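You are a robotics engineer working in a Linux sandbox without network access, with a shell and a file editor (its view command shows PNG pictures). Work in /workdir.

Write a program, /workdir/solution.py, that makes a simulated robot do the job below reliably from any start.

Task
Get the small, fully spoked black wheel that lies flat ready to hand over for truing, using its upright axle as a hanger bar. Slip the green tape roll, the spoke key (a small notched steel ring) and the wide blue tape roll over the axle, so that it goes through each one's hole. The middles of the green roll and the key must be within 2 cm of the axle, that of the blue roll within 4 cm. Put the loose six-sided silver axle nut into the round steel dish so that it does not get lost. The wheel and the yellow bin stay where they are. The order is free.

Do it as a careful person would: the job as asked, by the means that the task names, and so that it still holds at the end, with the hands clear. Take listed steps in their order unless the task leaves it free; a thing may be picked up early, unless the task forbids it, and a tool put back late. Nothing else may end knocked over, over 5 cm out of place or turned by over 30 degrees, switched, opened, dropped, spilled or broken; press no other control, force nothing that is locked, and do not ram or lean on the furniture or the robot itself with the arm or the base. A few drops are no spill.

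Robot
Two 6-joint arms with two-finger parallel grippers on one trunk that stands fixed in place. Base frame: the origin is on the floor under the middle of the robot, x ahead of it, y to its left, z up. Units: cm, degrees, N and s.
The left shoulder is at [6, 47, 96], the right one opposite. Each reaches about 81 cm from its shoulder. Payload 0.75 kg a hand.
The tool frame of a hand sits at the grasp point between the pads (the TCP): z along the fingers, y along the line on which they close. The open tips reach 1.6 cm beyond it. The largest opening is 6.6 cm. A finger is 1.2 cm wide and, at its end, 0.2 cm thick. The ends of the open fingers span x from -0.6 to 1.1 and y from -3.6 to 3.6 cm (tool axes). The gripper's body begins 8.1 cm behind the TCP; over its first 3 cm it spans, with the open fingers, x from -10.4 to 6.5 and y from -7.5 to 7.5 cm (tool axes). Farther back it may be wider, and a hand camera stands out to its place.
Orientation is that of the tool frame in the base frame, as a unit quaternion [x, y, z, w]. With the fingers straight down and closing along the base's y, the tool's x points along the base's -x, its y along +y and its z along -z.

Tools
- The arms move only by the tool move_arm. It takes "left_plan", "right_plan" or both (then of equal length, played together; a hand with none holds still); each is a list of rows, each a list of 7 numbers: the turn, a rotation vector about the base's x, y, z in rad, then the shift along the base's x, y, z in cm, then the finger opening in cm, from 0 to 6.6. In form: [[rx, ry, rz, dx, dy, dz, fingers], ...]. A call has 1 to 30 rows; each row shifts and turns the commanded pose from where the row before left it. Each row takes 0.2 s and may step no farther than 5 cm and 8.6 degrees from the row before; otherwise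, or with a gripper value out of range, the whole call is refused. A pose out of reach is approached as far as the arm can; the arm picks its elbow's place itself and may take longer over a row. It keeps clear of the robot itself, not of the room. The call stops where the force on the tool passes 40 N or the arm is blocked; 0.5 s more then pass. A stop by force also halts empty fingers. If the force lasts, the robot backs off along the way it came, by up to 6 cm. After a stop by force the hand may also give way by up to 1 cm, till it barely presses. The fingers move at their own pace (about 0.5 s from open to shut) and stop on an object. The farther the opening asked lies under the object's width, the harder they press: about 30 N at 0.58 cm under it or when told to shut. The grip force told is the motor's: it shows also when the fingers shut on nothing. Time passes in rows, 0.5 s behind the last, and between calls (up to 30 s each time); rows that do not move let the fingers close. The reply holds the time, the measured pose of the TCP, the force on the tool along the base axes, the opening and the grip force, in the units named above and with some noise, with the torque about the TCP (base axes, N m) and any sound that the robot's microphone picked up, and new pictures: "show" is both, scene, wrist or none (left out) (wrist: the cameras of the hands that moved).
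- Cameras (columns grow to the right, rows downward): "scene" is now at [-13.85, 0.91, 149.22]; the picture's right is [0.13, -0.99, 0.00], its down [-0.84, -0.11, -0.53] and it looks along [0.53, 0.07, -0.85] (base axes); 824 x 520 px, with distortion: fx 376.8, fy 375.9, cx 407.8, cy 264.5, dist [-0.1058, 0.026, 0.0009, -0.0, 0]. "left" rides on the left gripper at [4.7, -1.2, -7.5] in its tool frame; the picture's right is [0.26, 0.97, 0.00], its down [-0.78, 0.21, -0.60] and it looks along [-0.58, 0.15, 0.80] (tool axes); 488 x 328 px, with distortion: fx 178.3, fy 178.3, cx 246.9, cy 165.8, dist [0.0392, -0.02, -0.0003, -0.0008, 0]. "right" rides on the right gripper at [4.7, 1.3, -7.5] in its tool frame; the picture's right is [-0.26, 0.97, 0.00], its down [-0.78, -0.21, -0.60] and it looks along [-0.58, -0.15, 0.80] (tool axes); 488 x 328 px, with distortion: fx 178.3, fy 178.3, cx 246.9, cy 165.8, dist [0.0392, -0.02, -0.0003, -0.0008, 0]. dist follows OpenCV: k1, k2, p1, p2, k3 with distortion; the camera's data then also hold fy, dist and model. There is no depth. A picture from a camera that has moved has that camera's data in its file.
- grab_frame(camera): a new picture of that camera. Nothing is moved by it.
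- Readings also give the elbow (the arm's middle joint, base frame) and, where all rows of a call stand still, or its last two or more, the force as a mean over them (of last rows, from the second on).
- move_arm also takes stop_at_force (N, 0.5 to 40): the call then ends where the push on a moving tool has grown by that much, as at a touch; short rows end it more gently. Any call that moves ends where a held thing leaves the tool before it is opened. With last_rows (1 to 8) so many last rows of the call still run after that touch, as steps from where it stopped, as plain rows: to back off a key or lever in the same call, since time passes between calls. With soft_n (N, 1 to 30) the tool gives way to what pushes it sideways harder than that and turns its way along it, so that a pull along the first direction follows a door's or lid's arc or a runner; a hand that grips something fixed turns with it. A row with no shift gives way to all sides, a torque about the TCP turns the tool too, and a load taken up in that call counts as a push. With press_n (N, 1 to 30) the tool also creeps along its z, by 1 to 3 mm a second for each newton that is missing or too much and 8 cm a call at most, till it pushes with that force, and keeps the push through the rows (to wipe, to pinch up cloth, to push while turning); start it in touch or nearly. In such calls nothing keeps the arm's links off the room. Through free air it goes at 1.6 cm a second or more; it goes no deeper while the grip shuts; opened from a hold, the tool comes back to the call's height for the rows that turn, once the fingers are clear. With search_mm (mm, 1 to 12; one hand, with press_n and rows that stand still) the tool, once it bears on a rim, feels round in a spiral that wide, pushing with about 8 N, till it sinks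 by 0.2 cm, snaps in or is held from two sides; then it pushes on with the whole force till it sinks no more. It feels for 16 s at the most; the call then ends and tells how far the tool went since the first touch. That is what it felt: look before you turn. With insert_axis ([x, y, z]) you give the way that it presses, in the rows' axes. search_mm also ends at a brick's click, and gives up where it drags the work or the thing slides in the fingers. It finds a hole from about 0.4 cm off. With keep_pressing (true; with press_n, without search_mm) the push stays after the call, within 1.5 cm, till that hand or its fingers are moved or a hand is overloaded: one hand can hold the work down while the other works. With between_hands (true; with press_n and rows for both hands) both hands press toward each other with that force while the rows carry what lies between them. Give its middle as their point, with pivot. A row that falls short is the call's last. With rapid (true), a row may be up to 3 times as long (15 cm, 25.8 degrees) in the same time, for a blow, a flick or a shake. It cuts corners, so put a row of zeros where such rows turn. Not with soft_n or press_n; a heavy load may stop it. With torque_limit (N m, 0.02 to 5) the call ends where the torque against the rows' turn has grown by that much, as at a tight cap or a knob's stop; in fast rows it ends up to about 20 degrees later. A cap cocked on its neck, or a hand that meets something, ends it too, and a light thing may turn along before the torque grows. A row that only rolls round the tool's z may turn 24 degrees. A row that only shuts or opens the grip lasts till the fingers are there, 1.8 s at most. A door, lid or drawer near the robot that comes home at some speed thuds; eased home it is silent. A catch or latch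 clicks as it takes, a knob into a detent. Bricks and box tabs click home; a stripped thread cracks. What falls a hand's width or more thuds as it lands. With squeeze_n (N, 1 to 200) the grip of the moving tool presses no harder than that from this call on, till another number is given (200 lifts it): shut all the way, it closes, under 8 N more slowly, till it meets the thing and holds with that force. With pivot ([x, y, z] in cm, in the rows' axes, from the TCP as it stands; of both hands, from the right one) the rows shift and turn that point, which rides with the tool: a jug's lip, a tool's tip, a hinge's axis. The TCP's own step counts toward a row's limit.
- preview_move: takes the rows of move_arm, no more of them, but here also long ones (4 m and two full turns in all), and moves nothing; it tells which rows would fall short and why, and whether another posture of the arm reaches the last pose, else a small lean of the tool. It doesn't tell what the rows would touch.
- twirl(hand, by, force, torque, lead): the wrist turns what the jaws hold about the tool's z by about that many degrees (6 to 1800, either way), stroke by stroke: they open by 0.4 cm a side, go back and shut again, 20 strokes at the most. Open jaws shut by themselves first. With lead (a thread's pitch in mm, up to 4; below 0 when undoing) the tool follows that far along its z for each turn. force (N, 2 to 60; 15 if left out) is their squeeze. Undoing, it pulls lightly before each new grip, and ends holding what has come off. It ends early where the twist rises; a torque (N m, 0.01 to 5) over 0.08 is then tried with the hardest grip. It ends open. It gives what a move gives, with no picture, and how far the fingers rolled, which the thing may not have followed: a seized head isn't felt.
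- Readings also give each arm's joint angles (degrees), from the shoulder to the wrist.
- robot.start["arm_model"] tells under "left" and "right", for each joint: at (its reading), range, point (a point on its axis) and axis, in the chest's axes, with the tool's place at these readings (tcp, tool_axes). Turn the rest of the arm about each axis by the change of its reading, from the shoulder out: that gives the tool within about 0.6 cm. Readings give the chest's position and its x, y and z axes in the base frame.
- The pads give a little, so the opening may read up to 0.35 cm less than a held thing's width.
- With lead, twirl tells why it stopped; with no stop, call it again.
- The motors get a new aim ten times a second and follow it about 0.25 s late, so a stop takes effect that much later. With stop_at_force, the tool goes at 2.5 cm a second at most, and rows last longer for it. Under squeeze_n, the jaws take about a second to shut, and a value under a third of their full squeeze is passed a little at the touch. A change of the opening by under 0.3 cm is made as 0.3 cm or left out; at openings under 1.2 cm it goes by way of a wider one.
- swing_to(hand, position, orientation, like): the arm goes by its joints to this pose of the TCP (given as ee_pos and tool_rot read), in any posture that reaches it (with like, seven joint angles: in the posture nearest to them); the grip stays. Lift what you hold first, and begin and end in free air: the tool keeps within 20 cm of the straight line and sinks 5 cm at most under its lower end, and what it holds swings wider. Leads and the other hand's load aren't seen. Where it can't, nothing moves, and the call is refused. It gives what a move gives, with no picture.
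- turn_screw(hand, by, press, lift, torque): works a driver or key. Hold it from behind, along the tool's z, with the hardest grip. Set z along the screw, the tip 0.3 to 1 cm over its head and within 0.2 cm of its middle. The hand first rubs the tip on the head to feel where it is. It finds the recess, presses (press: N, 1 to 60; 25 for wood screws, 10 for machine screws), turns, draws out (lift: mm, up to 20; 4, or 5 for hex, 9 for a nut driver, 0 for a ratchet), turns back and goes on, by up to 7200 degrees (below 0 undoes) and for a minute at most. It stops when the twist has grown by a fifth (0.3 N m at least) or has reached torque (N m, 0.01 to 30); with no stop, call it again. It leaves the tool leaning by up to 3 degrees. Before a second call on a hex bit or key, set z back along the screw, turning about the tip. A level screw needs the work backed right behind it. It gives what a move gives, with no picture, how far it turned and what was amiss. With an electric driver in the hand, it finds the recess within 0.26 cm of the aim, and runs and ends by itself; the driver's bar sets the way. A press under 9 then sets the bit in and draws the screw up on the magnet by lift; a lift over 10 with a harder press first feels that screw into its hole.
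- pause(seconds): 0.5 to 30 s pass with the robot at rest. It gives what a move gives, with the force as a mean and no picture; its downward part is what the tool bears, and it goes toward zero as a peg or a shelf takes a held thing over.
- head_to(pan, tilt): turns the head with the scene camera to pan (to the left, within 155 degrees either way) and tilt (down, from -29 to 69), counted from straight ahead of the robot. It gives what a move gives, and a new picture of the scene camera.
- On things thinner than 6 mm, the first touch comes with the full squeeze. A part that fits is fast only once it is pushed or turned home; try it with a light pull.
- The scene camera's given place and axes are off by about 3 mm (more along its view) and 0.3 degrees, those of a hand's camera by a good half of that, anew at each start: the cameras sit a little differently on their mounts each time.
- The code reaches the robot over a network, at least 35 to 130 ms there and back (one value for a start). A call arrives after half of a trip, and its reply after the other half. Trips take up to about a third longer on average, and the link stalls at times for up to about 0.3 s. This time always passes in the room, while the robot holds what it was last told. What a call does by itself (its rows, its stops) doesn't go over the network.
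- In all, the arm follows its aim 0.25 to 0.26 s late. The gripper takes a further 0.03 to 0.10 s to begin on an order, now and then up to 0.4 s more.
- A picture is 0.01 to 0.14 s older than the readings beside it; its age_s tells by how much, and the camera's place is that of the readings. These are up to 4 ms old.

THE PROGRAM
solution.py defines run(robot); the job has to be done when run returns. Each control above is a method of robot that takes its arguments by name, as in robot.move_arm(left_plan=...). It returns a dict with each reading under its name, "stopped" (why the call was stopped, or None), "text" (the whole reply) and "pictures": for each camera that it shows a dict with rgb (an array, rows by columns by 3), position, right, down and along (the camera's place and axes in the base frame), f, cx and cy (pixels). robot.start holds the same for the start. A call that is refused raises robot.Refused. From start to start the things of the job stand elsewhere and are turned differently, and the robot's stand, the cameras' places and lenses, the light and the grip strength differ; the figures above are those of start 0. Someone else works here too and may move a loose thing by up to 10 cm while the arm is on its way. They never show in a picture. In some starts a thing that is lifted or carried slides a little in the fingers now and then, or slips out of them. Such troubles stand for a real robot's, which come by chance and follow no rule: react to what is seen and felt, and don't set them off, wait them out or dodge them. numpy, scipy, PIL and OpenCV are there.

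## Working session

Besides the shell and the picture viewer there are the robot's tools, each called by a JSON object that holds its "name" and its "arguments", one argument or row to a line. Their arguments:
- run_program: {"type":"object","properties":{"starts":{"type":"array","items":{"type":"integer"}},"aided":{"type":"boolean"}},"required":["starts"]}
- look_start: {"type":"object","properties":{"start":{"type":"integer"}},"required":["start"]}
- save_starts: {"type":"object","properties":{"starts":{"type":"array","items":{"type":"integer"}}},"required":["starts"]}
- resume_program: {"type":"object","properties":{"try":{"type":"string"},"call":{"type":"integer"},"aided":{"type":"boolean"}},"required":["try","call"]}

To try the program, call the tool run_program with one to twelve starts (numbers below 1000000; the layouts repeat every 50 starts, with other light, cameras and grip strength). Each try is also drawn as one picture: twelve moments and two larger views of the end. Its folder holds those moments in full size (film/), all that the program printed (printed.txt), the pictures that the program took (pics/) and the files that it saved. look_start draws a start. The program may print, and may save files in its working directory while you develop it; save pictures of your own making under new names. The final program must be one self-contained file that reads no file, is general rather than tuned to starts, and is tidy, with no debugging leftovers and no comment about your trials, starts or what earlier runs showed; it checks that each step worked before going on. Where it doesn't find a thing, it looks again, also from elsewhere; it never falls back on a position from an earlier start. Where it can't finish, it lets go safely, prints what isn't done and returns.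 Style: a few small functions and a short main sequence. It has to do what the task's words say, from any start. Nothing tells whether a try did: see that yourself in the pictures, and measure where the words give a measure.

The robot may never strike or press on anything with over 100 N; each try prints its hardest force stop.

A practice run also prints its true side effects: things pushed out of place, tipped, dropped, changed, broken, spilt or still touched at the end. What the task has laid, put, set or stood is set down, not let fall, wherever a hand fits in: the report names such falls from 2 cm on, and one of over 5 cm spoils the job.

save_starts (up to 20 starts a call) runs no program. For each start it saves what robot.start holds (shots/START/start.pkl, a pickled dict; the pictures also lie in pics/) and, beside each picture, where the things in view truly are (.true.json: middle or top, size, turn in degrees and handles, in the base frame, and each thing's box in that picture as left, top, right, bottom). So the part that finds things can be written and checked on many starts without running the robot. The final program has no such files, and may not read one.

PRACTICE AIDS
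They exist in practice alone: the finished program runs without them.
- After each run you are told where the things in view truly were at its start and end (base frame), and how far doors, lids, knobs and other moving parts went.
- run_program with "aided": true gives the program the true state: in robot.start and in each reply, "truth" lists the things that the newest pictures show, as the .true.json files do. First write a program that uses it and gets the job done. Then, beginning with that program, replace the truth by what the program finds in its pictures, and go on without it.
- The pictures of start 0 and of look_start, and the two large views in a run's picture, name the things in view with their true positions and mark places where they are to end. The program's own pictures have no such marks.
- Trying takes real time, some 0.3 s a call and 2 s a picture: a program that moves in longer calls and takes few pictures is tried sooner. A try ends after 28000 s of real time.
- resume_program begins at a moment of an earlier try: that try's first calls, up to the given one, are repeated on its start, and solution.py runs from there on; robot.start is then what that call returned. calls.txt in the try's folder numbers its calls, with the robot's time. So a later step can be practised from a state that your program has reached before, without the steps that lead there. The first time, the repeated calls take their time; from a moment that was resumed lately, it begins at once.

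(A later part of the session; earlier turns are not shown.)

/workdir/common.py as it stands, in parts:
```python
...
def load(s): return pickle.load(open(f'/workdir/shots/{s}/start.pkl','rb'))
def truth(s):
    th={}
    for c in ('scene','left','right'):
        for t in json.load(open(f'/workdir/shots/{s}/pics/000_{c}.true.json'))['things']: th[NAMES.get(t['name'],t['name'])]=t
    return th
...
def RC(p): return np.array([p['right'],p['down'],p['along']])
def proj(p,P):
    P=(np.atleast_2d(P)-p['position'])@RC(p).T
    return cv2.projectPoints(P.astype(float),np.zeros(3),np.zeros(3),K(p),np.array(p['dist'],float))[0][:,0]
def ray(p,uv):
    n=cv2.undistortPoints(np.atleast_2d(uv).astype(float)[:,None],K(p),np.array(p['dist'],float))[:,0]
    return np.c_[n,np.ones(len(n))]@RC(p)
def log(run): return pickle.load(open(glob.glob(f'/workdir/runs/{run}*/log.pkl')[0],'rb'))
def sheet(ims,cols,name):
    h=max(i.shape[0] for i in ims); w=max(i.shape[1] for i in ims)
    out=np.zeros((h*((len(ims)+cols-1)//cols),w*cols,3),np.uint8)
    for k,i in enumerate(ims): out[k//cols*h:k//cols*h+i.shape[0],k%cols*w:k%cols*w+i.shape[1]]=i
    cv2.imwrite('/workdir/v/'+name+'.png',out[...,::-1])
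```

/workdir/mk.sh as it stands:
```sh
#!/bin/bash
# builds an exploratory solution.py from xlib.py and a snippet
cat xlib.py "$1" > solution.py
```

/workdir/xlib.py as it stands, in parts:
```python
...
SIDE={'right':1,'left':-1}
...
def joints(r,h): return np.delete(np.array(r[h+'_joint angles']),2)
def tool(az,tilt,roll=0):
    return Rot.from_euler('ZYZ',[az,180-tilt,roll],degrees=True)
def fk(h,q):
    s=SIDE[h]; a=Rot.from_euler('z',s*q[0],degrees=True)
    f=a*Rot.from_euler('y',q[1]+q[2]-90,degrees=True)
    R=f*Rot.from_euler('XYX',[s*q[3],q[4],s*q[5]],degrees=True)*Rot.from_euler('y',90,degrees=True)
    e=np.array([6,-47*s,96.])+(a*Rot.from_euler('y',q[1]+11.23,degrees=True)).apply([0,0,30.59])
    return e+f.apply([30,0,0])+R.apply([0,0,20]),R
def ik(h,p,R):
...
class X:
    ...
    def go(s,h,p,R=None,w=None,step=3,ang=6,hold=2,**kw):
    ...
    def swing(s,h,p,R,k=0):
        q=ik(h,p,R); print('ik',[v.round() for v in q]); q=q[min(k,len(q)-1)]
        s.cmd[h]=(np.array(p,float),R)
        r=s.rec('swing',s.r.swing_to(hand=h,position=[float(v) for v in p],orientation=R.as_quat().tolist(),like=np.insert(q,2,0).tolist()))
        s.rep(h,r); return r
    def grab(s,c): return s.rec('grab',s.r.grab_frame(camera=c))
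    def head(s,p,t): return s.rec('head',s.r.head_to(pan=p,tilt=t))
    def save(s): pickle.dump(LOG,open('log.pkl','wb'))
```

View /workdir/v/a.png

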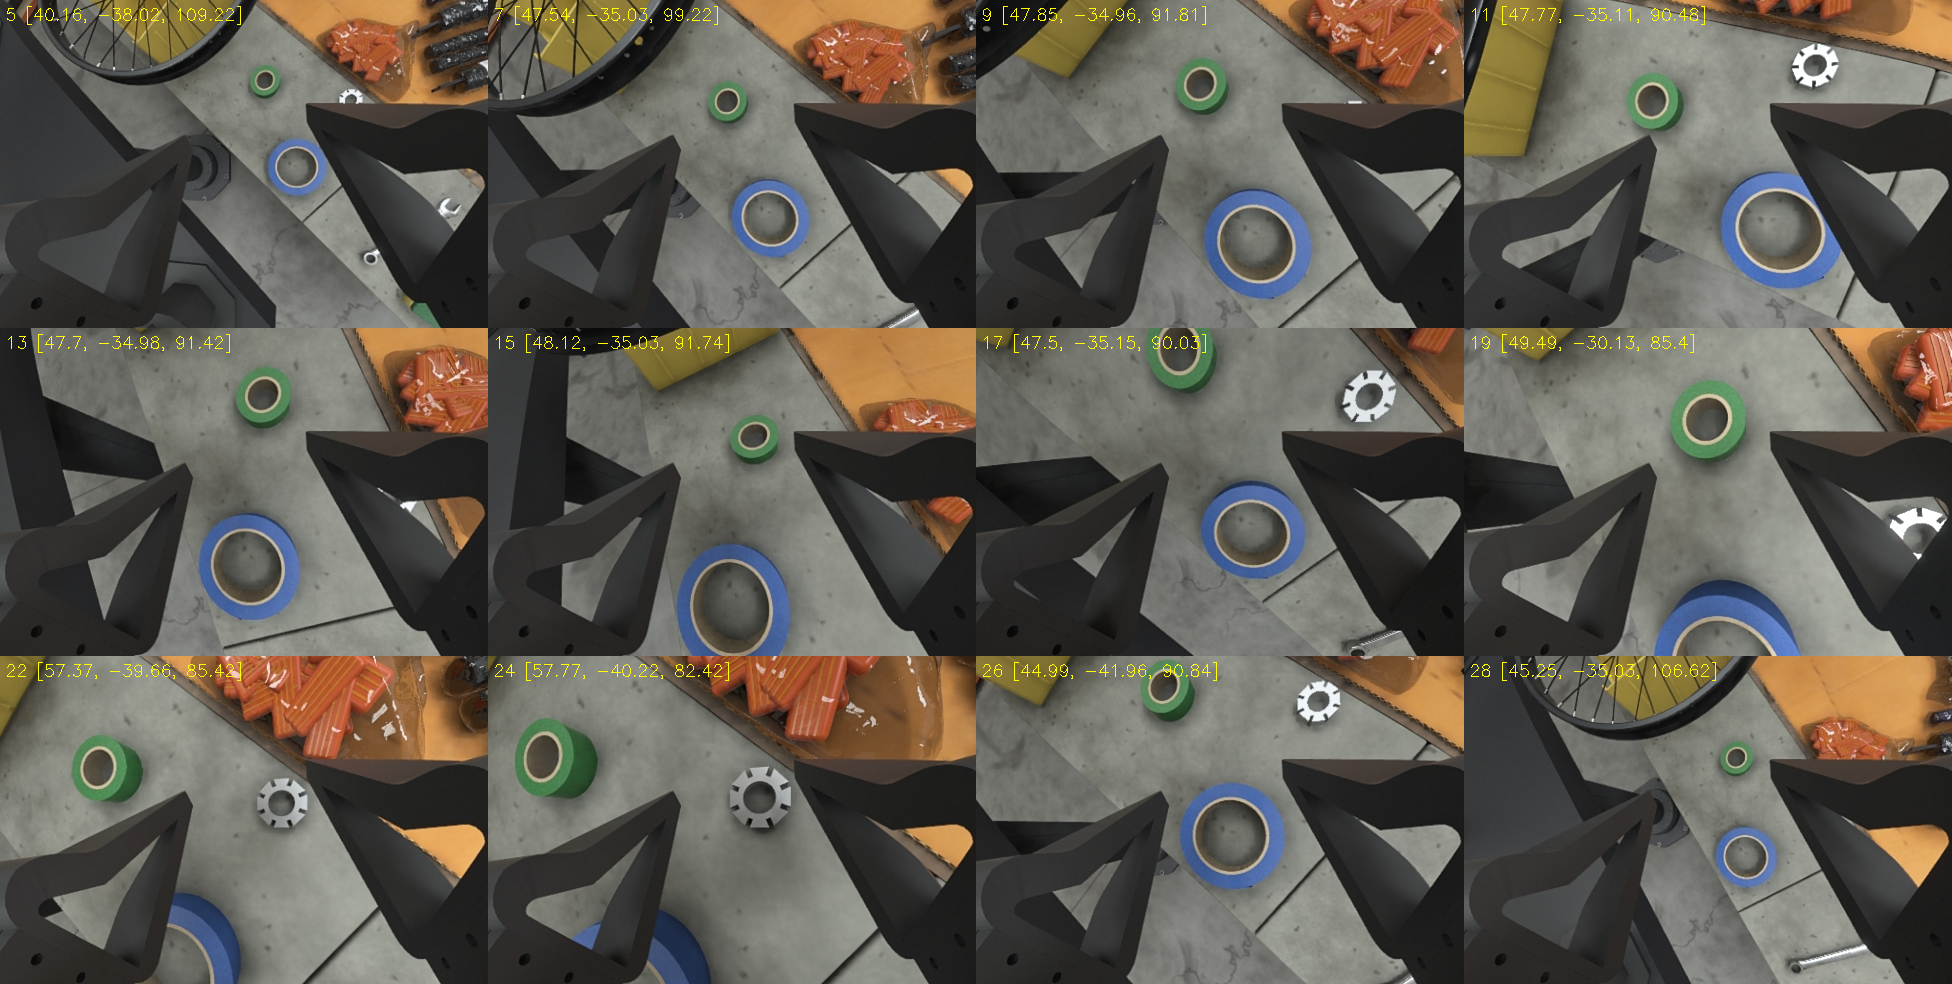

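```bash
cd /workdir; python3 - <<'E'
from common import *
L=log('004')
print(L[19][1]['truth'])
ims=[]
for i,c,S in ((37,(240,100),3.5),(53,(250,75),3.5),(34,(245,135),3.5),(39,(245,125),3.5),(24,(272,140),3.5),(19,(245,90),3.5),(63,(235,145),3.5),(9,(280,240),3.5)):
    p=list(L[i][1]['pictures'].values())[0]
    im=cv2.getRectSubPix(p['rgb'],(110,120),c); im=(255*(im/255)**0.75).astype(np.uint8)
    ims.append(cv2.resize(im,None,fx=S,fy=S,interpolation=cv2.INTER_CUBIC))
sheet(ims,4,'a')
E
```

```text
[{'name': 'front axle nut', 'centre': [60.5, 26.3, 78.4], 'size': [1.5, 1.3, 0.9], 'yaw': -144.0, 'tilt': 0, 'foot_top_z': [78.0, 78.9]}, {'name': 'steel parts dish', 'centre': [50.9, 40.3, 80.1], 'size': [15.0, 14.6, 4.2], 'yaw': -53.0, 'tilt': 0, 'foot_top_z': [78.0, 82.2]}, {'name': 'insulating tape', 'centre': [51.0, -24.6, 78.9], 'size': [6.2, 6.2, 1.9], 'yaw': 44.0, 'tilt': 0, 'foot_top_z': [78.0, 79.9]}, {'name': 'small laced wheel', 'centre': [50.0, 0.0, 92.8], 'size': [41.9, 41.9, 14.0], 'yaw': -90.0, 'tilt': 0, 'foot_top_z': [85.6, 99.9]}, {'name': 'spoke key', 'centre': [59.1, -40.0, 78.4], 'size': [4.0, 4.0, 0.9], 'yaw': -95.0, 'tilt': 0, 'foot_top_z': [78.0, 78.9]}, {'name': 'masking tape', 'centre': [42.5, -41.8, 79.2], 'size': [11.2, 11.2, 2.5], 'yaw': -28.0, 'tilt': 0, 'foot_top_z': [78.0, 80.5]}, {'name': 'reflector bag', 'centre': [68.2, -36.4, 81.1], 'size': [19.0, 10.8, 5.4], 'yaw': -90.0, 'tilt': 0, 'foot_top_z': [78.4, 83.8]}, {'name': 'parts bin', 'centre': [50.0, 0.0, 84.2], 'size': [15.0, 23.5, 12.5], 'yaw': -90.0, 'tilt': 0, 'foot_top_z': [78.0, 90.5], 'handles': [[38.6, 0.0, 84.5]]}, {'name': 'spanner', 'centre': [48.0, -65.0, 78.4], 'size': [19.5, 3.4, 1.0], 'yaw': -8.0, 'tilt': 1, 'foot_top_z': [77.8, 79.0], 'handles': [[48.1, -65.1, 78.4]]},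 {'name': 'green parts bag', 'centre': [88.7, -33.0, 81.1], 'size': [11.3, 15.1, 5.3], 'yaw': -90.0, 'tilt': 0, 'foot_top_z': [78.4, 83.7]}, {'name': 'wrapped seat post', 'centre': [88.3, -41.1, 79.6], 'size': [10.1, 19.6, 2.5], 'yaw': -90.0, 'tilt': 0, 'foot_top_z': [78.4, 80.9]}, {'name': 'black wrapped seat post', 'centre': [85.4, -50.7, 79.8], 'size': [16.8, 27.6, 2.7], 'yaw': -90.0, 'tilt': 0, 'foot_top_z': [78.4, 81.1]}, {'name': 'black wrapped seat post', 'centre': [84.0, -53.2, 79.8], 'size': [16.8, 27.6, 2.7], 'yaw': -90.0, 'tilt': 0, 'foot_top_z': [78.4, 81.1]}, {'name': 'bolt bag', 'centre': [92.5, -37.2, 83.5], 'size': [14.6, 12.4, 9.2], 'yaw': -90.0, 'tilt': 1, 'foot_top_z': [78.8, 88.2]}]
```

View /workdir/v/a.png

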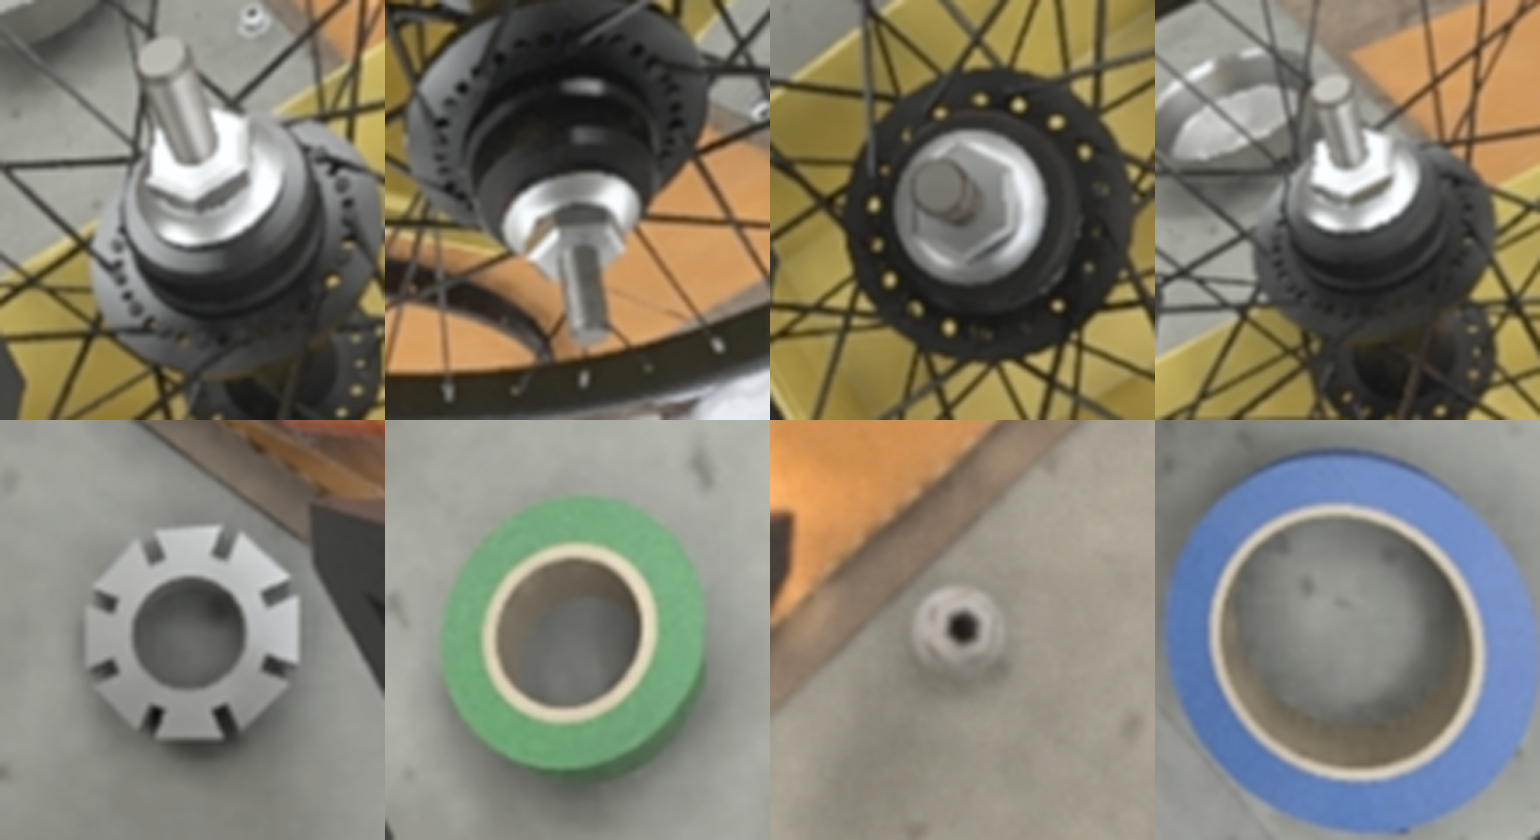

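```bash
cd /workdir
cat > calib.py <<'E'
from common import *
from scipy.optimize import least_squares
from scipy.ndimage import map_coordinates
def adj(p,x):
    R=Rot.from_rotvec(x[3:]).as_matrix(); q=dict(p)
    q['position']=p['position']+x[:3]
    for k in('right','down','along'): q[k]=R@p[k]
    return q
def colour(rgb,name):
    f=rgb.astype(np.float32)+8; s=f.sum(2)
    return (f[...,1]-np.maximum(f[...,0],f[...,2]))/s if name=='green' else (f[...,2]-np.maximum(f[...,0],f[...,1]))/s
def core_edge(p,name):
    """ellipse points on the boundary colour/cardboard core"""
    c=colour(p['rgb'],name); m=(c>0.045).astype(np.uint8)
    m=cv2.morphologyEx(m,cv2.MORPH_OPEN,np.ones((2,2),np.uint8))
    cs,h=cv2.findContours(m,cv2.RETR_CCOMP,cv2.CHAIN_APPROX_NONE)
    hs=[x for x,hh in zip(cs,h[0]) if hh[3]>=0 and cv2.contourArea(x)>100] if cs else []
    if not hs: return None
    x=max(hs,key=cv2.contourArea)[:,0].astype(float); cen=x.mean(0); n=x-cen; n/=np.linalg.norm(n,axis=1)[:,None]
    t=np.arange(-2.5,2.6,.25); S=x[:,None]+n[:,None]*t[:,None]
    v=map_coordinates(p['rgb'][...,0].astype(float),[S[...,1],S[...,0]],order=3); g=-np.gradient(v,axis=1); g=np.maximum(g-0.5*g.max(1,keepdims=True),0)
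    return x+n*((g*t).sum(1)/(g.sum(1)+1e-9))[:,None]
def onplane(p,uv,z):
    d=ray(p,uv); return p['position']+d*((z-p['position'][2])/d[:,2])[:,None]
if __name__=='__main__':
    L=log('004'); T=truth(0); obs=[]
    for i,(tag,r,cmd) in enumerate(L):
        if tag=='grab' and 'right' in r['pictures']:
            p=r['pictures']['right']; e={n:core_edge(p,n) for n in('green','blue')}
            if all(v is not None for v in e.values()): obs.append((i,r,p,e))
    def res(X):
        out=[]
        for k,(i,r,p,e) in enumerate(obs):
            q=adj(p,X[2+6*k:8+6*k])
            for n,z,rad in(('green',79.9,X[0]),('blue',80.45,X[1])):
                P=onplane(q,e[n],z); out.append(np.linalg.norm(P[:,:2]-T[n]['centre'][:2],axis=1)-rad)
        return np.concatenate(out)
    s=least_squares(res,np.r_[2,4,np.zeros(6*len(obs))],loss='soft_l1',f_scale=.03); X=s.x; print(X[:2],np.std(s.fun))
    for k,(i,r,p,e) in enumerate(obs):
        x=X[2+6*k:8+6*k]; tcp=np.array(r['right_ee_pos']); R=Rot.from_quat(r['right_tool_rot'])
        dt=x[:3]+Rot.from_rotvec(x[3:]).apply(tcp-p['position'])-(tcp-p['position'])
        print(i,r['right_joint angles'],'dTCP',dt.round(2),'rot',np.degrees(x[3:]).round(1),'tool',R.inv().apply(np.degrees(x[3:])).round(1))
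E
python3 calib.py
```

```text
[2.04370366 4.12695613] 0.01575778637262373
5 [-3.3, -16.0, 0.0, 109.4, 35.9, 69.2, 113.4] dTCP [ 0.05 -0.14 -0.61] rot [-0.   2.   0.4] tool [ 1.5 -1.2  0.7]
7 [2.5, 1.3, 0.0, 110.5, 41.4, 50.4, 105.7] dTCP [-0.19  0.05 -0.55] rot [-0.   1.5  0.6] tool [ 1.3 -0.9  0.3]
9 [2.5, 8.6, 0.0, 117.4, 52.5, 40.2, 90.0] dTCP [-0.14  0.17 -0.44] rot [0.4 1.6 0.7] tool [ 1.6 -0.6  0.4]
11 [10.0, 5.1, 0.0, 124.5, 42.8, 19.1, 123.2] dTCP [-0.22  0.19 -0.59] rot [0.4 1.7 0.6] tool [ 1.3 -1.3  0.3]
13 [-0.9, 17.0, 0.0, 105.7, 46.7, 60.6, 74.5] dTCP [-0.17  0.08 -0.33] rot [-0.1  1.4  0.7] tool [ 1.4 -0.4  0.3]
26 [-8.9, 4.8, 0.0, 124.8, 54.1, 42.9, 82.5] dTCP [-0.13  0.27 -0.38] rot [0.7 1.4 0.7] tool [ 1.6 -0.4  0.4]
28 [0.0, -0.9, 0.0, 98.6, 39.1, 72.4, 101.7] dTCP [-0.21 -0.09 -0.61] rot [-0.4  1.3  0.5] tool [ 1.1 -0.8  0.3]
44 [-3.6, -15.7, 0.0, 110.0, 36.3, 68.6, 113.4] dTCP [-0.12 -0.05 -0.65] rot [-0.2  1.7  0.4] tool [ 1.2 -1.2  0.5]
46 [2.2, 9.0, 0.0, 118.1, 52.9, 40.2, 89.4] dTCP [-0.15  0.19 -0.42] rot [0.3 1.6 0.7] tool [ 1.6 -0.6  0.4]
```

```bash
cd /workdir; cat >> common.py <<'E'
def ortho(p,x0,x1,y0,y1,res,z=78.):
    X,Y=np.meshgrid(np.arange(x1,x0,-res),np.arange(y1,y0,-res),indexing='ij')
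    P=np.stack([X,Y,np.full_like(X,z)],-1).reshape(-1,3)
    C=(P-p['position'])@RC(p).T; ok=(C[:,2]>1)&(np.hypot(C[:,0],C[:,1])<1.7*C[:,2])
    n=C[:,:2]/np.maximum(C[:,2:],1); r2=(n**2).sum(1); k=p['dist']
    s=1+k[0]*r2+k[1]*r2**2+k[4]*r2**3
    u=n[:,0]*s+2*k[2]*n[:,0]*n[:,1]+k[3]*(r2+2*n[:,0]**2); v=n[:,1]*s+k[2]*(r2+2*n[:,1]**2)+2*k[3]*n[:,0]*n[:,1]
    u=np.where(ok,u*p['f']+p['cx'],-9).reshape(X.shape).astype(np.float32); v=(v*p['fy']+p['cy']).reshape(X.shape).astype(np.float32)
    return cv2.remap(p['rgb'],u,v,cv2.INTER_CUBIC)
E
python3 - <<'E'
from common import *
L=log('004'); ims=[]
sc=L[3][1]['pictures']['scene']
def enh(im):
    g=np.log(cv2.cvtColor(im,cv2.COLOR_RGB2GRAY).astype(np.float32)+5)
    d=cv2.GaussianBlur(g,(0,0),1.2)-cv2.GaussianBlur(g,(0,0),6)
    return cv2.cvtColor(np.clip(128+d*1200,0,255).astype(np.uint8),cv2.COLOR_GRAY2RGB)
for p,b in ((sc,(32,70,-60,-8)),(L[9][1]['pictures']['right'],(32,70,-60,-8)),(sc,(32,70,8,60)),(L[59][1]['pictures']['left'],(32,70,8,60))):
    o=ortho(p,*b,0.13); ims.append(np.vstack([o,enh(o)]))
sheet(ims,4,'a')
E
```

```text
(no output)
```

View /workdir/v/a.png

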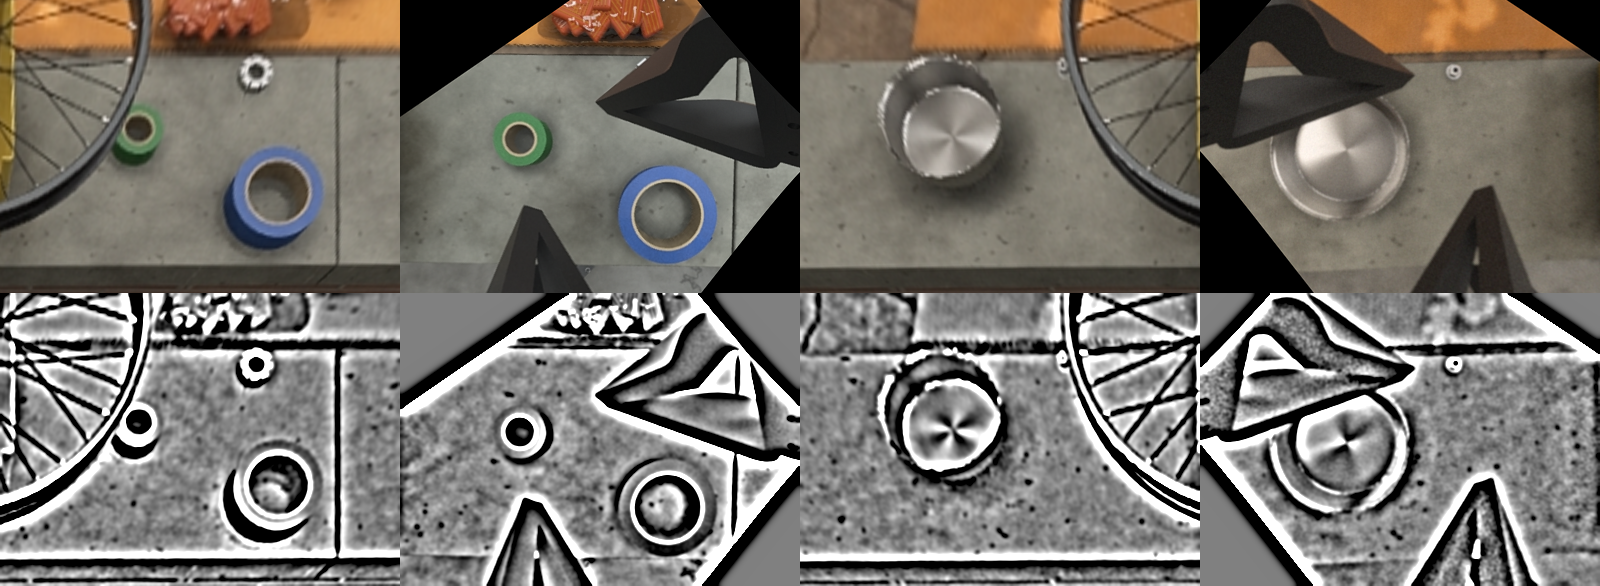

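```bash
cd /workdir; python3 - <<'E'
from common import *
from xlib import *
np.set_printoptions(suppress=True,linewidth=200)
L=log('004'); prev={}
for i,(tag,r,cmd) in enumerate(L):
    if tag in('go','swing'):
        for h in SIDE:
            c=ik(h,*cmd[h]); 
            if not c: continue
            q=joints(r,h); c=min(c,key=lambda v:abs(v-q).sum())
            if h in prev and abs(c-prev[h]).max()>.01:
                print(i,h[0],'q',q.round(),'dcmd',(c-prev[h]).round(),'err',(q-c).round(1))
            prev[h]=c
E
```

```text
2 r q [ 10. -15.  94.   1. 102.  10.] dcmd [-49. -32.  43.  -0. -11. -49.] err [-0.5  1.5 -2.2  0.6  1.5 -0.4]
4 r q [ -3. -16. 109.  36.  69. 113.] dcmd [-14.  -1.  13.  36. -32. 103.] err [-0.   1.4 -0.1 -0.1  0.6 -0.6]
6 r q [  2.   1. 110.  41.  50. 106.] dcmd [  6.  19.  -0.   5. -18.  -8.] err [ 0.1  0.1  1.1  0.  -0.2 -0.1]
8 r q [  2.   9. 117.  52.  40.  90.] dcmd [  0.   7.   8.  11. -10. -15.] err [ 0.1  0.2  0.2  0.2  0.  -0.3]
10 r q [ 10.   5. 124.  43.  19. 123.] dcmd [  8.  -5.   7. -10. -21.  33.] err [-0.2  1.9  0.   0.3  0.3 -0.5]
12 r q [ -1.  17. 106.  47.  61.  74.] dcmd [-11.  13. -19.   4.  42. -49.] err [ 0.1  0.5  0.5  0.  -0.2  0.1]
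14 r q [ -6.  20. 108.  63.  66.  59.] dcmd [ -5.   4.   3.  16.   6. -16.] err [ 0.1  0.4 -0.3 -0.4 -0.3  0.1]
16 r q [  8.  12. 109.  25.  47. 117.] dcmd [ 14. -10.   0. -38. -20.  59.] err [-0.1  2.2  0.5  0.1  0.1 -0.5]
18 r q [  7.  24. 109.  56.  43.  76.] dcmd [ -1.  13.  -0.  31.  -3. -41.] err [ 0.1  0.3  0.7 -0.4 -0.2  0.1]
21 r q [-4. 29. 98. 54. 40. 88.] dcmd [-11.   6. -10.  -3.  -3.  12.] err [ 0.2  0.2  0.8  0.1  0.3 -0.4]
23 r q [-4. 34. 98. 57. 39. 83.] dcmd [-1.  4. -1.  3. -2. -5.] err [ 0.2  0.1  1.  -0.1  0.3 -0.1]
25 r q [ -9.   5. 125.  54.  43.  82.] dcmd [ -5. -31.  28.  -3.   4.   0.] err [ 0.1  2.  -0.2  0.3 -0.1 -0.7]
27 r q [  0.  -1.  99.  39.  72. 102.] dcmd [  9.  -5. -27. -15.  30.  19.] err [ 0.1  1.4  0.7 -0.1 -0.7 -0.2]
29 r q [ 32.  15.  77.  27.  59. 134.] dcmd [ 32.  17. -22. -12. -14.  32.] err [-0.1  0.5  0.8 -0.1  0.  -0.2]
31 r q [ 42.  39.  42.  20.  65. 149.] dcmd [  9.  24. -35.  -8.   6.  15.] err [ 0.1  0.3  1.4 -0.2 -0.8 -0.1]
33 r q [ 41.  37.  54.  21.  57. 145.] dcmd [-0. -4. 13.  2. -8. -4.] err [ 0.3  2.8  0.3 -0.4 -0.1  0.1]
36 r q [ 36.  26.  87.  65.  32. 100.] dcmd [ -5. -11.  33.  44. -25. -45.] err [ 0.1  2.7 -0.1 -0.2  0.4 -0.1]
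38 r q [ 35.  25.  96. 108.  36.  58.] dcmd [ -1.   2.   9.  43.   4. -43.] err [ 0.  -0.  -0.2 -0.1 -0.6  0.4]
41 r q [35. 20. 88. 85. 34. 85.] dcmd [  0.  -7.  -9. -24.  -2.  29.] err [ 0.1  2.1  1.1 -0.2 -0.1 -0.2]
43 r q [ -4. -16. 110.  36.  69. 113.] dcmd [-38. -35.  22. -49.  34.  28.] err [-0.3  1.7  0.5  0.3  0.  -0.6]
45 r q [  2.   9. 118.  53.  40.  89.] dcmd [  6.  26.   8.  16. -28. -24.] err [-0.2  0.6  0.9  0.6  0.  -0.9]
47 r q [ 22. -34. 122.  -9.  54.  16.] dcmd [ 20. -43.   5. -62.  13. -75.] err [-0.3  1.3 -0.2  0.6  0.   0.2]
48 r q [ 49.  -0. 101.  -6.  31.   8.] dcmd [ 26.  34. -21.   5. -24.  -9.] err [ 0.1  0.7 -0.2 -0.4  0.8  0.8]
50 r q [48. 19. 81. -4. 32.  6.] dcmd [ -1.  20. -21.   1.   1.  -2.] err [ 0.3  0.4  0.5 -0.3  0.4  0.5]
52 r q [48. 25. 73. -4. 33.  5.] dcmd [-0.  6. -8.  0.  1. -0.] err [ 0.1  0.5  0.5 -0.1  0.3  0.2]
55 r q [ 22. -34. 123.  -9.  53.  15.] dcmd [-25. -60.  49.  -6.  21.  11.] err [-0.5  1.1  0.4  0.7 -0.7 -0.7]
56 l q [ -3. -17. 110.  36.  69. 113.] dcmd [  4.   4.  10.  36. -33. 121.] err [-0.1  0.  -0.  -0.4  0.3 -0.6]
58 l q [  5.  12. 106.  45.  44. 102.] dcmd [  8.  30.  -4.   9. -25. -12.] err [-0.1  0.3  1.1 -0.1 -0.1 -0.3]
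60 l q [ 10.  34.  91.  49.  37. 100.] dcmd [  5.  21. -15.   4.  -8.  -2.] err [-0.   0.4  0.8 -0.2  0.2 -0.1]
62 l q [12. 39. 88. 51. 35. 98.] dcmd [ 1.  5. -3.  2. -2. -2.] err [ 0.   0.4  0.5 -0.5  0.3  0.5]
65 l q [  5.  14. 105.  45.  44. 102.] dcmd [ -6. -26.  18.  -7.  10.   4.] err [-0.   1.9 -0.2 -0.4  0.1  0.1]
```

```bash
cd /workdir
cat > x3.py <<'E'
def run(robot):
    x=X(robot)
    try:
        x.go('left',[30,55,112],tool(0,0))
        x.go('right',[32,-52,112],tool(0,0))
        x.head(0,33)
        x.swing('right',[20,8,130],tool(90,90,0))
        q=ik('right',[20,8,130],tool(90,90,0))[0]; print(q)
        for a in range(-170,171,20):
            q[5]=a; x.go('right',*fk('right',q),w=5.0,ang=8); x.grab('scene')
        q[5]=0; x.go('right',*fk('right',q))if 0 else None
        for w in (6.6,5,4,3,2,1,0):
            x.go('right',x.cmd['right'][0],w=w,hold=4); x.grab('right')
        for w in (6.6,5,4,3,2,1,0):
            x.go('left',x.cmd['left'][0],tool(0,60),w=w,hold=4); x.grab('left')
    finally: x.save()
E
./mk.sh x3.py
```

```text
(no output)
```

{"name": "run_program", "arguments": {
  "starts": [0]
}}

```text
start 0: the program ran to its end; ended at 74 s after 68 calls; force stops 0; side effects: none; picture: runs/005_start0/film.png
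truly, at the start (base frame, cm): front axle nut middle [60.5, 26.3, 78.4], turned -144.0 degrees; steel parts dish middle [50.9, 40.3, 80.1], turned -53.0 degrees; insulating tape middle [51.0, -24.6, 78.9], turned 44.0 degrees; small laced wheel middle [50.0, 0.0, 92.8], turned -90.0 degrees; spoke key middle [59.1, -40.0, 78.4], turned -95.0 degrees; masking tape middle [42.5, -41.8, 79.2], turned -28.0 degrees; parts bin middle [50.0, 0.0, 84.2], turned -90.0 degrees
truly, at the end (base frame, cm): front axle nut middle [60.5, 26.3, 78.4], turned -144.0 degrees; steel parts dish middle [50.9, 40.3, 80.1], turned -53.0 degrees; insulating tape middle [51.0, -24.6, 78.9], turned 44.0 degrees; small laced wheel middle [50.0, 0.0, 92.8], turned -90.0 degrees; spoke key middle [59.1, -40.0, 78.4], turned -95.0 degrees; masking tape middle [42.5, -41.8, 79.2], turned -28.0 degrees
 [-3.8, -7.1, -3.5] q [68.  5. 78. 68. 24. 51.] w 5.0 0.0 
r [ 20.   8. 130.] err [ 0.14  0.34 -0.89] [-1.1 -0.1  0.1] F [-1.1, -1.7, 0.9] q [68.  5. 78. 69. 24. 70.] w 5.0 0.1 
r [ 20.   8. 130.] err [ 0.2   0.37 -0.97] [-0.9  0.2 -0.1] F [-0.3, 1.8, 0.9] q [68.  5. 78. 70. 23. 89.] w 5.0 0.1 
r [ 20.   8. 130.] err [ 0.2   0.38 -0.99] [-0.9  0.4 -0.1] F [0.4, 0.3, 1.1] q [ 68.   5.  78.  70.  23. 109.] w 5.0 0.1 
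r [ 20.   8. 130.] err [ 0.19  0.38 -1.01] [-0.9  0.2  0.1] F [0.9, -0.4, 1.7] q [ 68.   5.  78.  70.  23. 129.] w 5.0 0.0 
r [ 20.   8. 130.] err [ 0.15  0.39 -1.03] [-0.8  0.1  0. ] F [2.1, 4.1, 4.1] q [ 68.   5.  78.  70.  23. 149.] w 5.0 0.1 
r [ 20.   8. 130.] err [ 0.15  0.39 -1.03] [-0.7 -0.2  0.1] F [-0.3, 3.2, 2.6] q [ 68.   5.  78.  71.  23. 168.] w 5.0 0.0 
r [ 20.   8. 130.] err [ 0.15  0.39 -1.01] [-0.8 -0.4  0.1] F [0.6, -2.2, -1.1] q [ 68.   5.  78.  71.  23. 168.] w 6.6 0.1 
r [ 20.   8. 130.] err [ 0.13  0.39 -0.94] [-0.5 -0.2  0.2] F [1.2, 1.3, 0.8] q [ 68.   5.  78.  71.  23. 168.] w 5.0 0.0 
r [ 20.   8. 130.] err [ 0.16  0.42 -1.03] [-0.8 -0.5  0.1] F [-2.0, -1.7, -2.2] q [ 68.   5.  78.  71.  23. 168.] w 4.0 0.0 
r [ 20.   8. 130.] err [ 0.12  0.38 -0.94] [-0.5 -0.3  0.1] F [1.4, 1.1, 2.1] q [ 68.   5.  78.  71.  23. 168.] w 3.0 0.0 
r [ 20.   8. 130.] err [ 0.13  0.38 -0.95] [-0.6 -0.4  0.2] F [0.4, 0.7, 1.7] q [ 68.   5.  78.  71.  23. 168.] w 2.0 0.1 
r [ 20.   8. 130.] err [ 0.13  0.38 -0.95] [-0.6 -0.4  0.2] F [-0.3, 1.5, 1.6] q [ 68.   5.  78.  71.  23. 168.] w 1.0 0.0 
r [ 20.   8. 130.] err [ 0.13  0.38 -0.95] [-0.6 -0.4  0.2] F [0.9, 1.5, 2.0] q [ 68.   5.  78.  71.  23. 168.] w 0.0 22.9 
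l [ 30.  55. 112.] err [0.07 0.42 0.53] [-1.2  0.2 -0.9] F [4.6, 5.0, 6.4] q [-53. -49. 134.  52.  62. -65.] w 6.6 0.0 
l [ 30.  55. 112.] err [0.03 0.43 0.44] [-1.1 -0.  -1. ] F [6.5, 5.2, 6.3] q [-53. -49. 135.  53.  62. -65.] w 5.0 0.1 
l [ 30.  55. 112.] err [0.02 0.43 0.39] [-1.   0.1 -1. ] F [-0.4, 3.6, 0.7] q [-53. -49. 135.  53.  62. -65.] w 4.0 0.0 
l [ 30.  55. 112.] err [0.01 0.39 0.32] [-1.   0.5 -0.8] F [3.1, 3.9, 2.3] q [-52. -49. 135.  52.  62. -64.] w 3.0 0.1 
l [ 30.  55. 112.] err [0.02 0.38 0.35] [-1.   0.4 -0.8] F [5.1, 1.9, 0.7] q [-52. -49. 135.  52.  62. -64.] w 2.0 0.1 
l [ 30.  55. 112.] err [0.03 0.36 0.37] [-0.9  0.3 -0.9] F [4.7, 2.5, 3.1] q [-52. -49. 135.  52.  62. -65.] w 1.0 0.0 
l [ 30.  55. 112.] err [0.05 0.34 0.37] [-1.   0.1 -1.1] F [5.3, 2.1, 2.8] q [-52. -49. 135.  52.  62. -65.] w 0.0 23.3
```

```bash
cd /workdir; cat > carve.py <<'E'
from common import *
from calib import adj
L=log('005'); bg=L[3][1]['pictures']['scene']['rgb'].astype(np.float32)
V=[r for t,r,c in L if t=='grab' and 'scene' in r['pictures']]
st=.2; ax=[np.arange(-13,9,st),np.arange(-9,9.01,st),np.arange(-22,3,st)]
G=np.stack(np.meshgrid(*ax,indexing='ij'),-1).reshape(-1,3)
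def fastproj(p,P):
    C=(P-p['position'])@RC(p).T; n=C[:,:2]/C[:,2:]; r2=(n**2).sum(1); k=p['dist']; s=1+k[0]*r2+k[1]*r2**2
    return n[:,0]*s*p['f']+p['cx'],n[:,1]*s*p['fy']+p['cy']
M=[]
for r in V:
    im=r['pictures']['scene']['rgb'].astype(np.float32)
    M.append(((im.max(2)<105)&(im.max(2)-im.min(2)<16)).astype(np.uint8))
def carve(x,G):
    miss=np.zeros(len(G),int)
    for r,m in zip(V,M):
        R=Rot.from_rotvec(x[3:])*Rot.from_quat(r['right_tool_rot'])
        u,v=fastproj(r['pictures']['scene'],R.apply(G)+r['right_ee_pos']+x[:3])
        miss+=m[np.clip(v+.5,0,519).astype(int),np.clip(u+.5,0,823).astype(int)]==0
    return miss
G0=G[carve(np.zeros(6),G)<12][::9]
x=np.zeros(6); best=(carve(x,G0)<=1).sum()
for sc in (1,.5,.25):
  for it in range(3):
    for j,s in ((0,.3),(2,.3),(3,.015),(5,.015)):
        for d in(-1,1):
            y=x.copy(); y[j]+=d*s*sc; c=(carve(y,G0)<=1).sum()
            if c>best: best,x=c,y
print(x)
vol=(carve(x,G)<=1).reshape([len(a) for a in ax]); np.save('vol.npy',vol)
ims=[]
for k,(a,b) in ((1,(0,2)),(0,(1,2)),(2,(0,1))):
    v=vol if k!=2 else vol[:,:,ax[2]>-14]
    d=v.sum(k); im=np.where(d>0,230-np.clip(d*3+60,0,200),255).astype(np.uint8); S=5
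    im=cv2.cvtColor(cv2.resize(im,None,fx=S,fy=S,interpolation=cv2.INTER_NEAREST),cv2.COLOR_GRAY2RGB)
    for g in range(-22,10,2):
        u=int((g-ax[b][0])/st*S+S/2); cv2.line(im,(u,0),(u,999),(255,0,0) if g==0 else (120,160,255),1); cv2.putText(im,str(g),(u+1,10),0,.35,(0,0,0))
        u=int((g-ax[a][0])/st*S+S/2); cv2.line(im,(0,u),(999,u),(255,0,0) if g==0 else (120,160,255),1); cv2.putText(im,str(g),(1,u-1),0,.35,(0,0,0))
    ims.append(im)
sheet(ims,3,'a')
ims=[cv2.resize(r['pictures'][c]['rgb'],None,fx=.75,fy=.75,interpolation=cv2.INTER_AREA) for t,r,_ in L if t=='grab' for c in r['pictures'] if c!='scene']
sheet([ims[i] for i in(1,3,4,6,8,10,11,13)],4,'b')
E
python3 carve.py
```

```text
[ 0.675  0.    -0.6   -0.03   0.     0.045]
```

View /workdir/v/a.png

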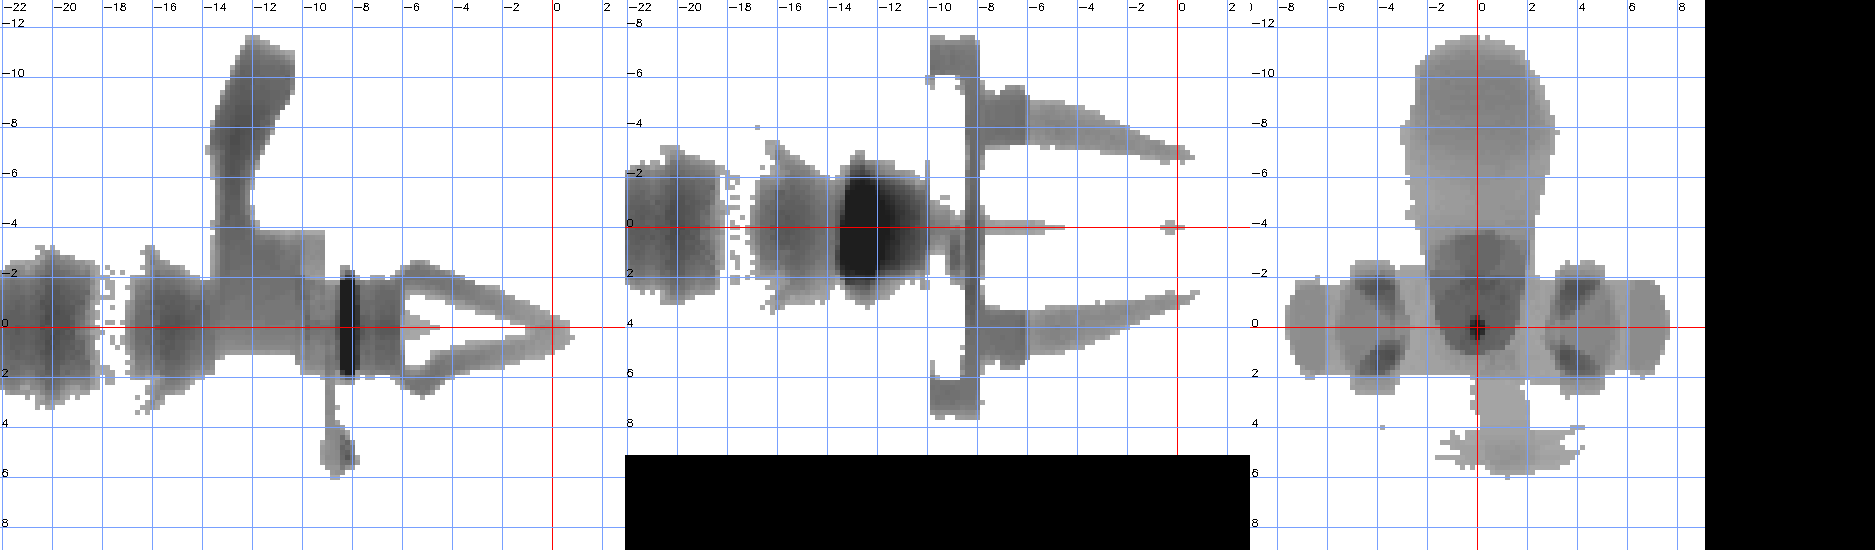

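View /workdir/v/b.png

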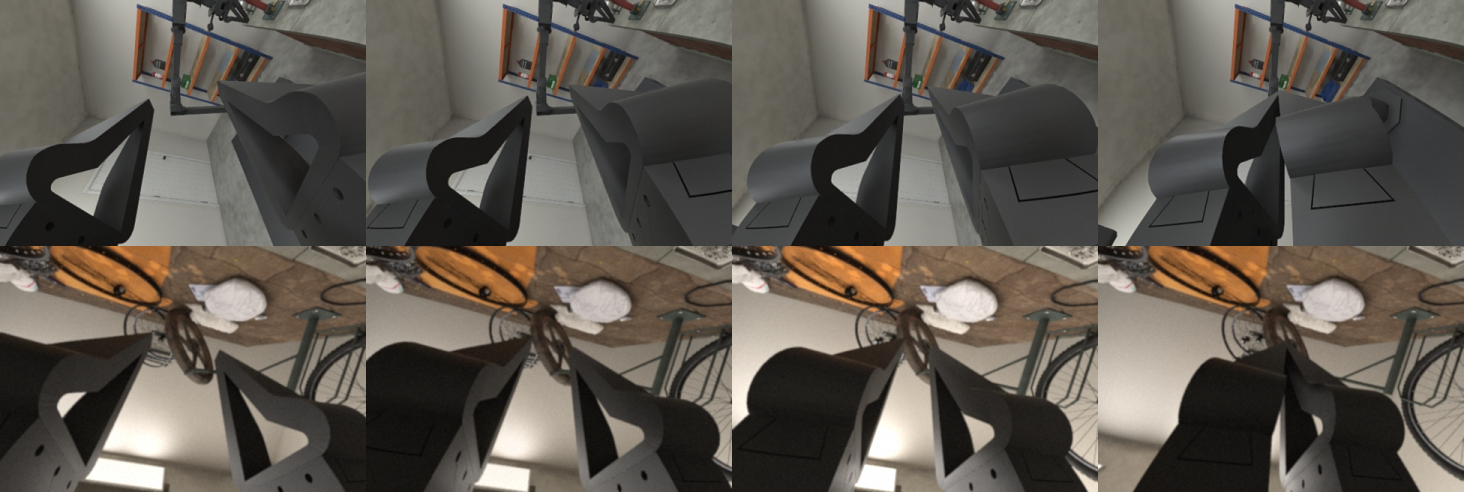

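```bash
cd /workdir
python3 - <<'E'
from common import *
from calib import adj
np.set_printoptions(suppress=True,precision=2,linewidth=200)
L=log('004')
r=L[9][1]; p=r['pictures']['right']; R=Rot.from_quat(r['right_tool_rot']); t=np.array(r['right_ee_pos'])
c=R.inv().apply(p['position']-t); print(c)
ims=[]
for cen in((183,145),(312,113)):
    im=cv2.getRectSubPix(p['rgb'],(41,41),cen); im=(255*(im/255)**0.6).astype(np.uint8); im=cv2.resize(im,None,fx=10,fy=10,interpolation=cv2.INTER_CUBIC)
    for k in range(0,41,5):
        cv2.putText(im,str(cen[0]-20+k),(k*10-5,10),0,.35,(255,255,0)); cv2.putText(im,str(cen[1]-20+k),(0,k*10+9),0,.35,(255,255,0))
        for j in range(0,41,5): cv2.circle(im,(k*10+5,j*10+5),1,(255,0,0),-1)
    ims.append(im)
sheet(ims,2,'b')
def cal(r):
    p=r['pictures']['right']; R=Rot.from_quat(r['right_tool_rot']); t=np.array(r['right_ee_pos'])
    rv=R.apply(np.radians([1.3,-.9,.4])); return adj(p,np.r_[np.array([-.1,.05,-.55])+Rot.from_rotvec(rv).apply(p['position']-t)-(p['position']-t),rv])
a=np.linspace(0,2*np.pi,120); ims=[]
for i in (7,32,30):
    p=cal(L[i][1]); S=2
    im=cv2.resize((255*(p['rgb']/255)**0.6).astype(np.uint8),None,fx=S,fy=S,interpolation=cv2.INTER_CUBIC)
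    for rad,z,col in((20.95,94.3,(255,0,0)),(20.95,91.3,(0,255,0)),(2.9,96,(0,255,255)),(.45,99.9,(255,0,255))):
        P=np.c_[50+rad*np.cos(a),rad*np.sin(a),z+0*a]; C=(P-p['position'])@RC(p).T; P=P[np.hypot(C[:,0],C[:,1])<1.7*C[:,2]]
        if len(P):
            for u in proj(p,P): cv2.circle(im,tuple(((u+.5)*S).astype(int)),1,col,-1)
    ims.append(im[:500,:620] if i==7 else im[:500,150:770] if i==32 else im[:500,300:920])
sheet(ims,3,'a')
p=load(0)['pictures']['scene']
for uv,z in(((300,299),83.3),((600,334),83.3),((300,228),78),((600,268),78),((330,160),78)):
    d=ray(p,uv)[0]; print(uv,p['position']+d*(z-p['position'][2])/d[2])
E
```

```text
[ 4.73  1.31 -7.55]
(300, 299) [16.54 26.36 83.3 ]
(600, 334) [ 16.58 -31.98  83.3 ]
(300, 228) [37.54 33.83 78.  ]
(600, 268) [ 35.44 -36.84  78.  ]
(330, 160) [61.6  32.46 78.  ]
```

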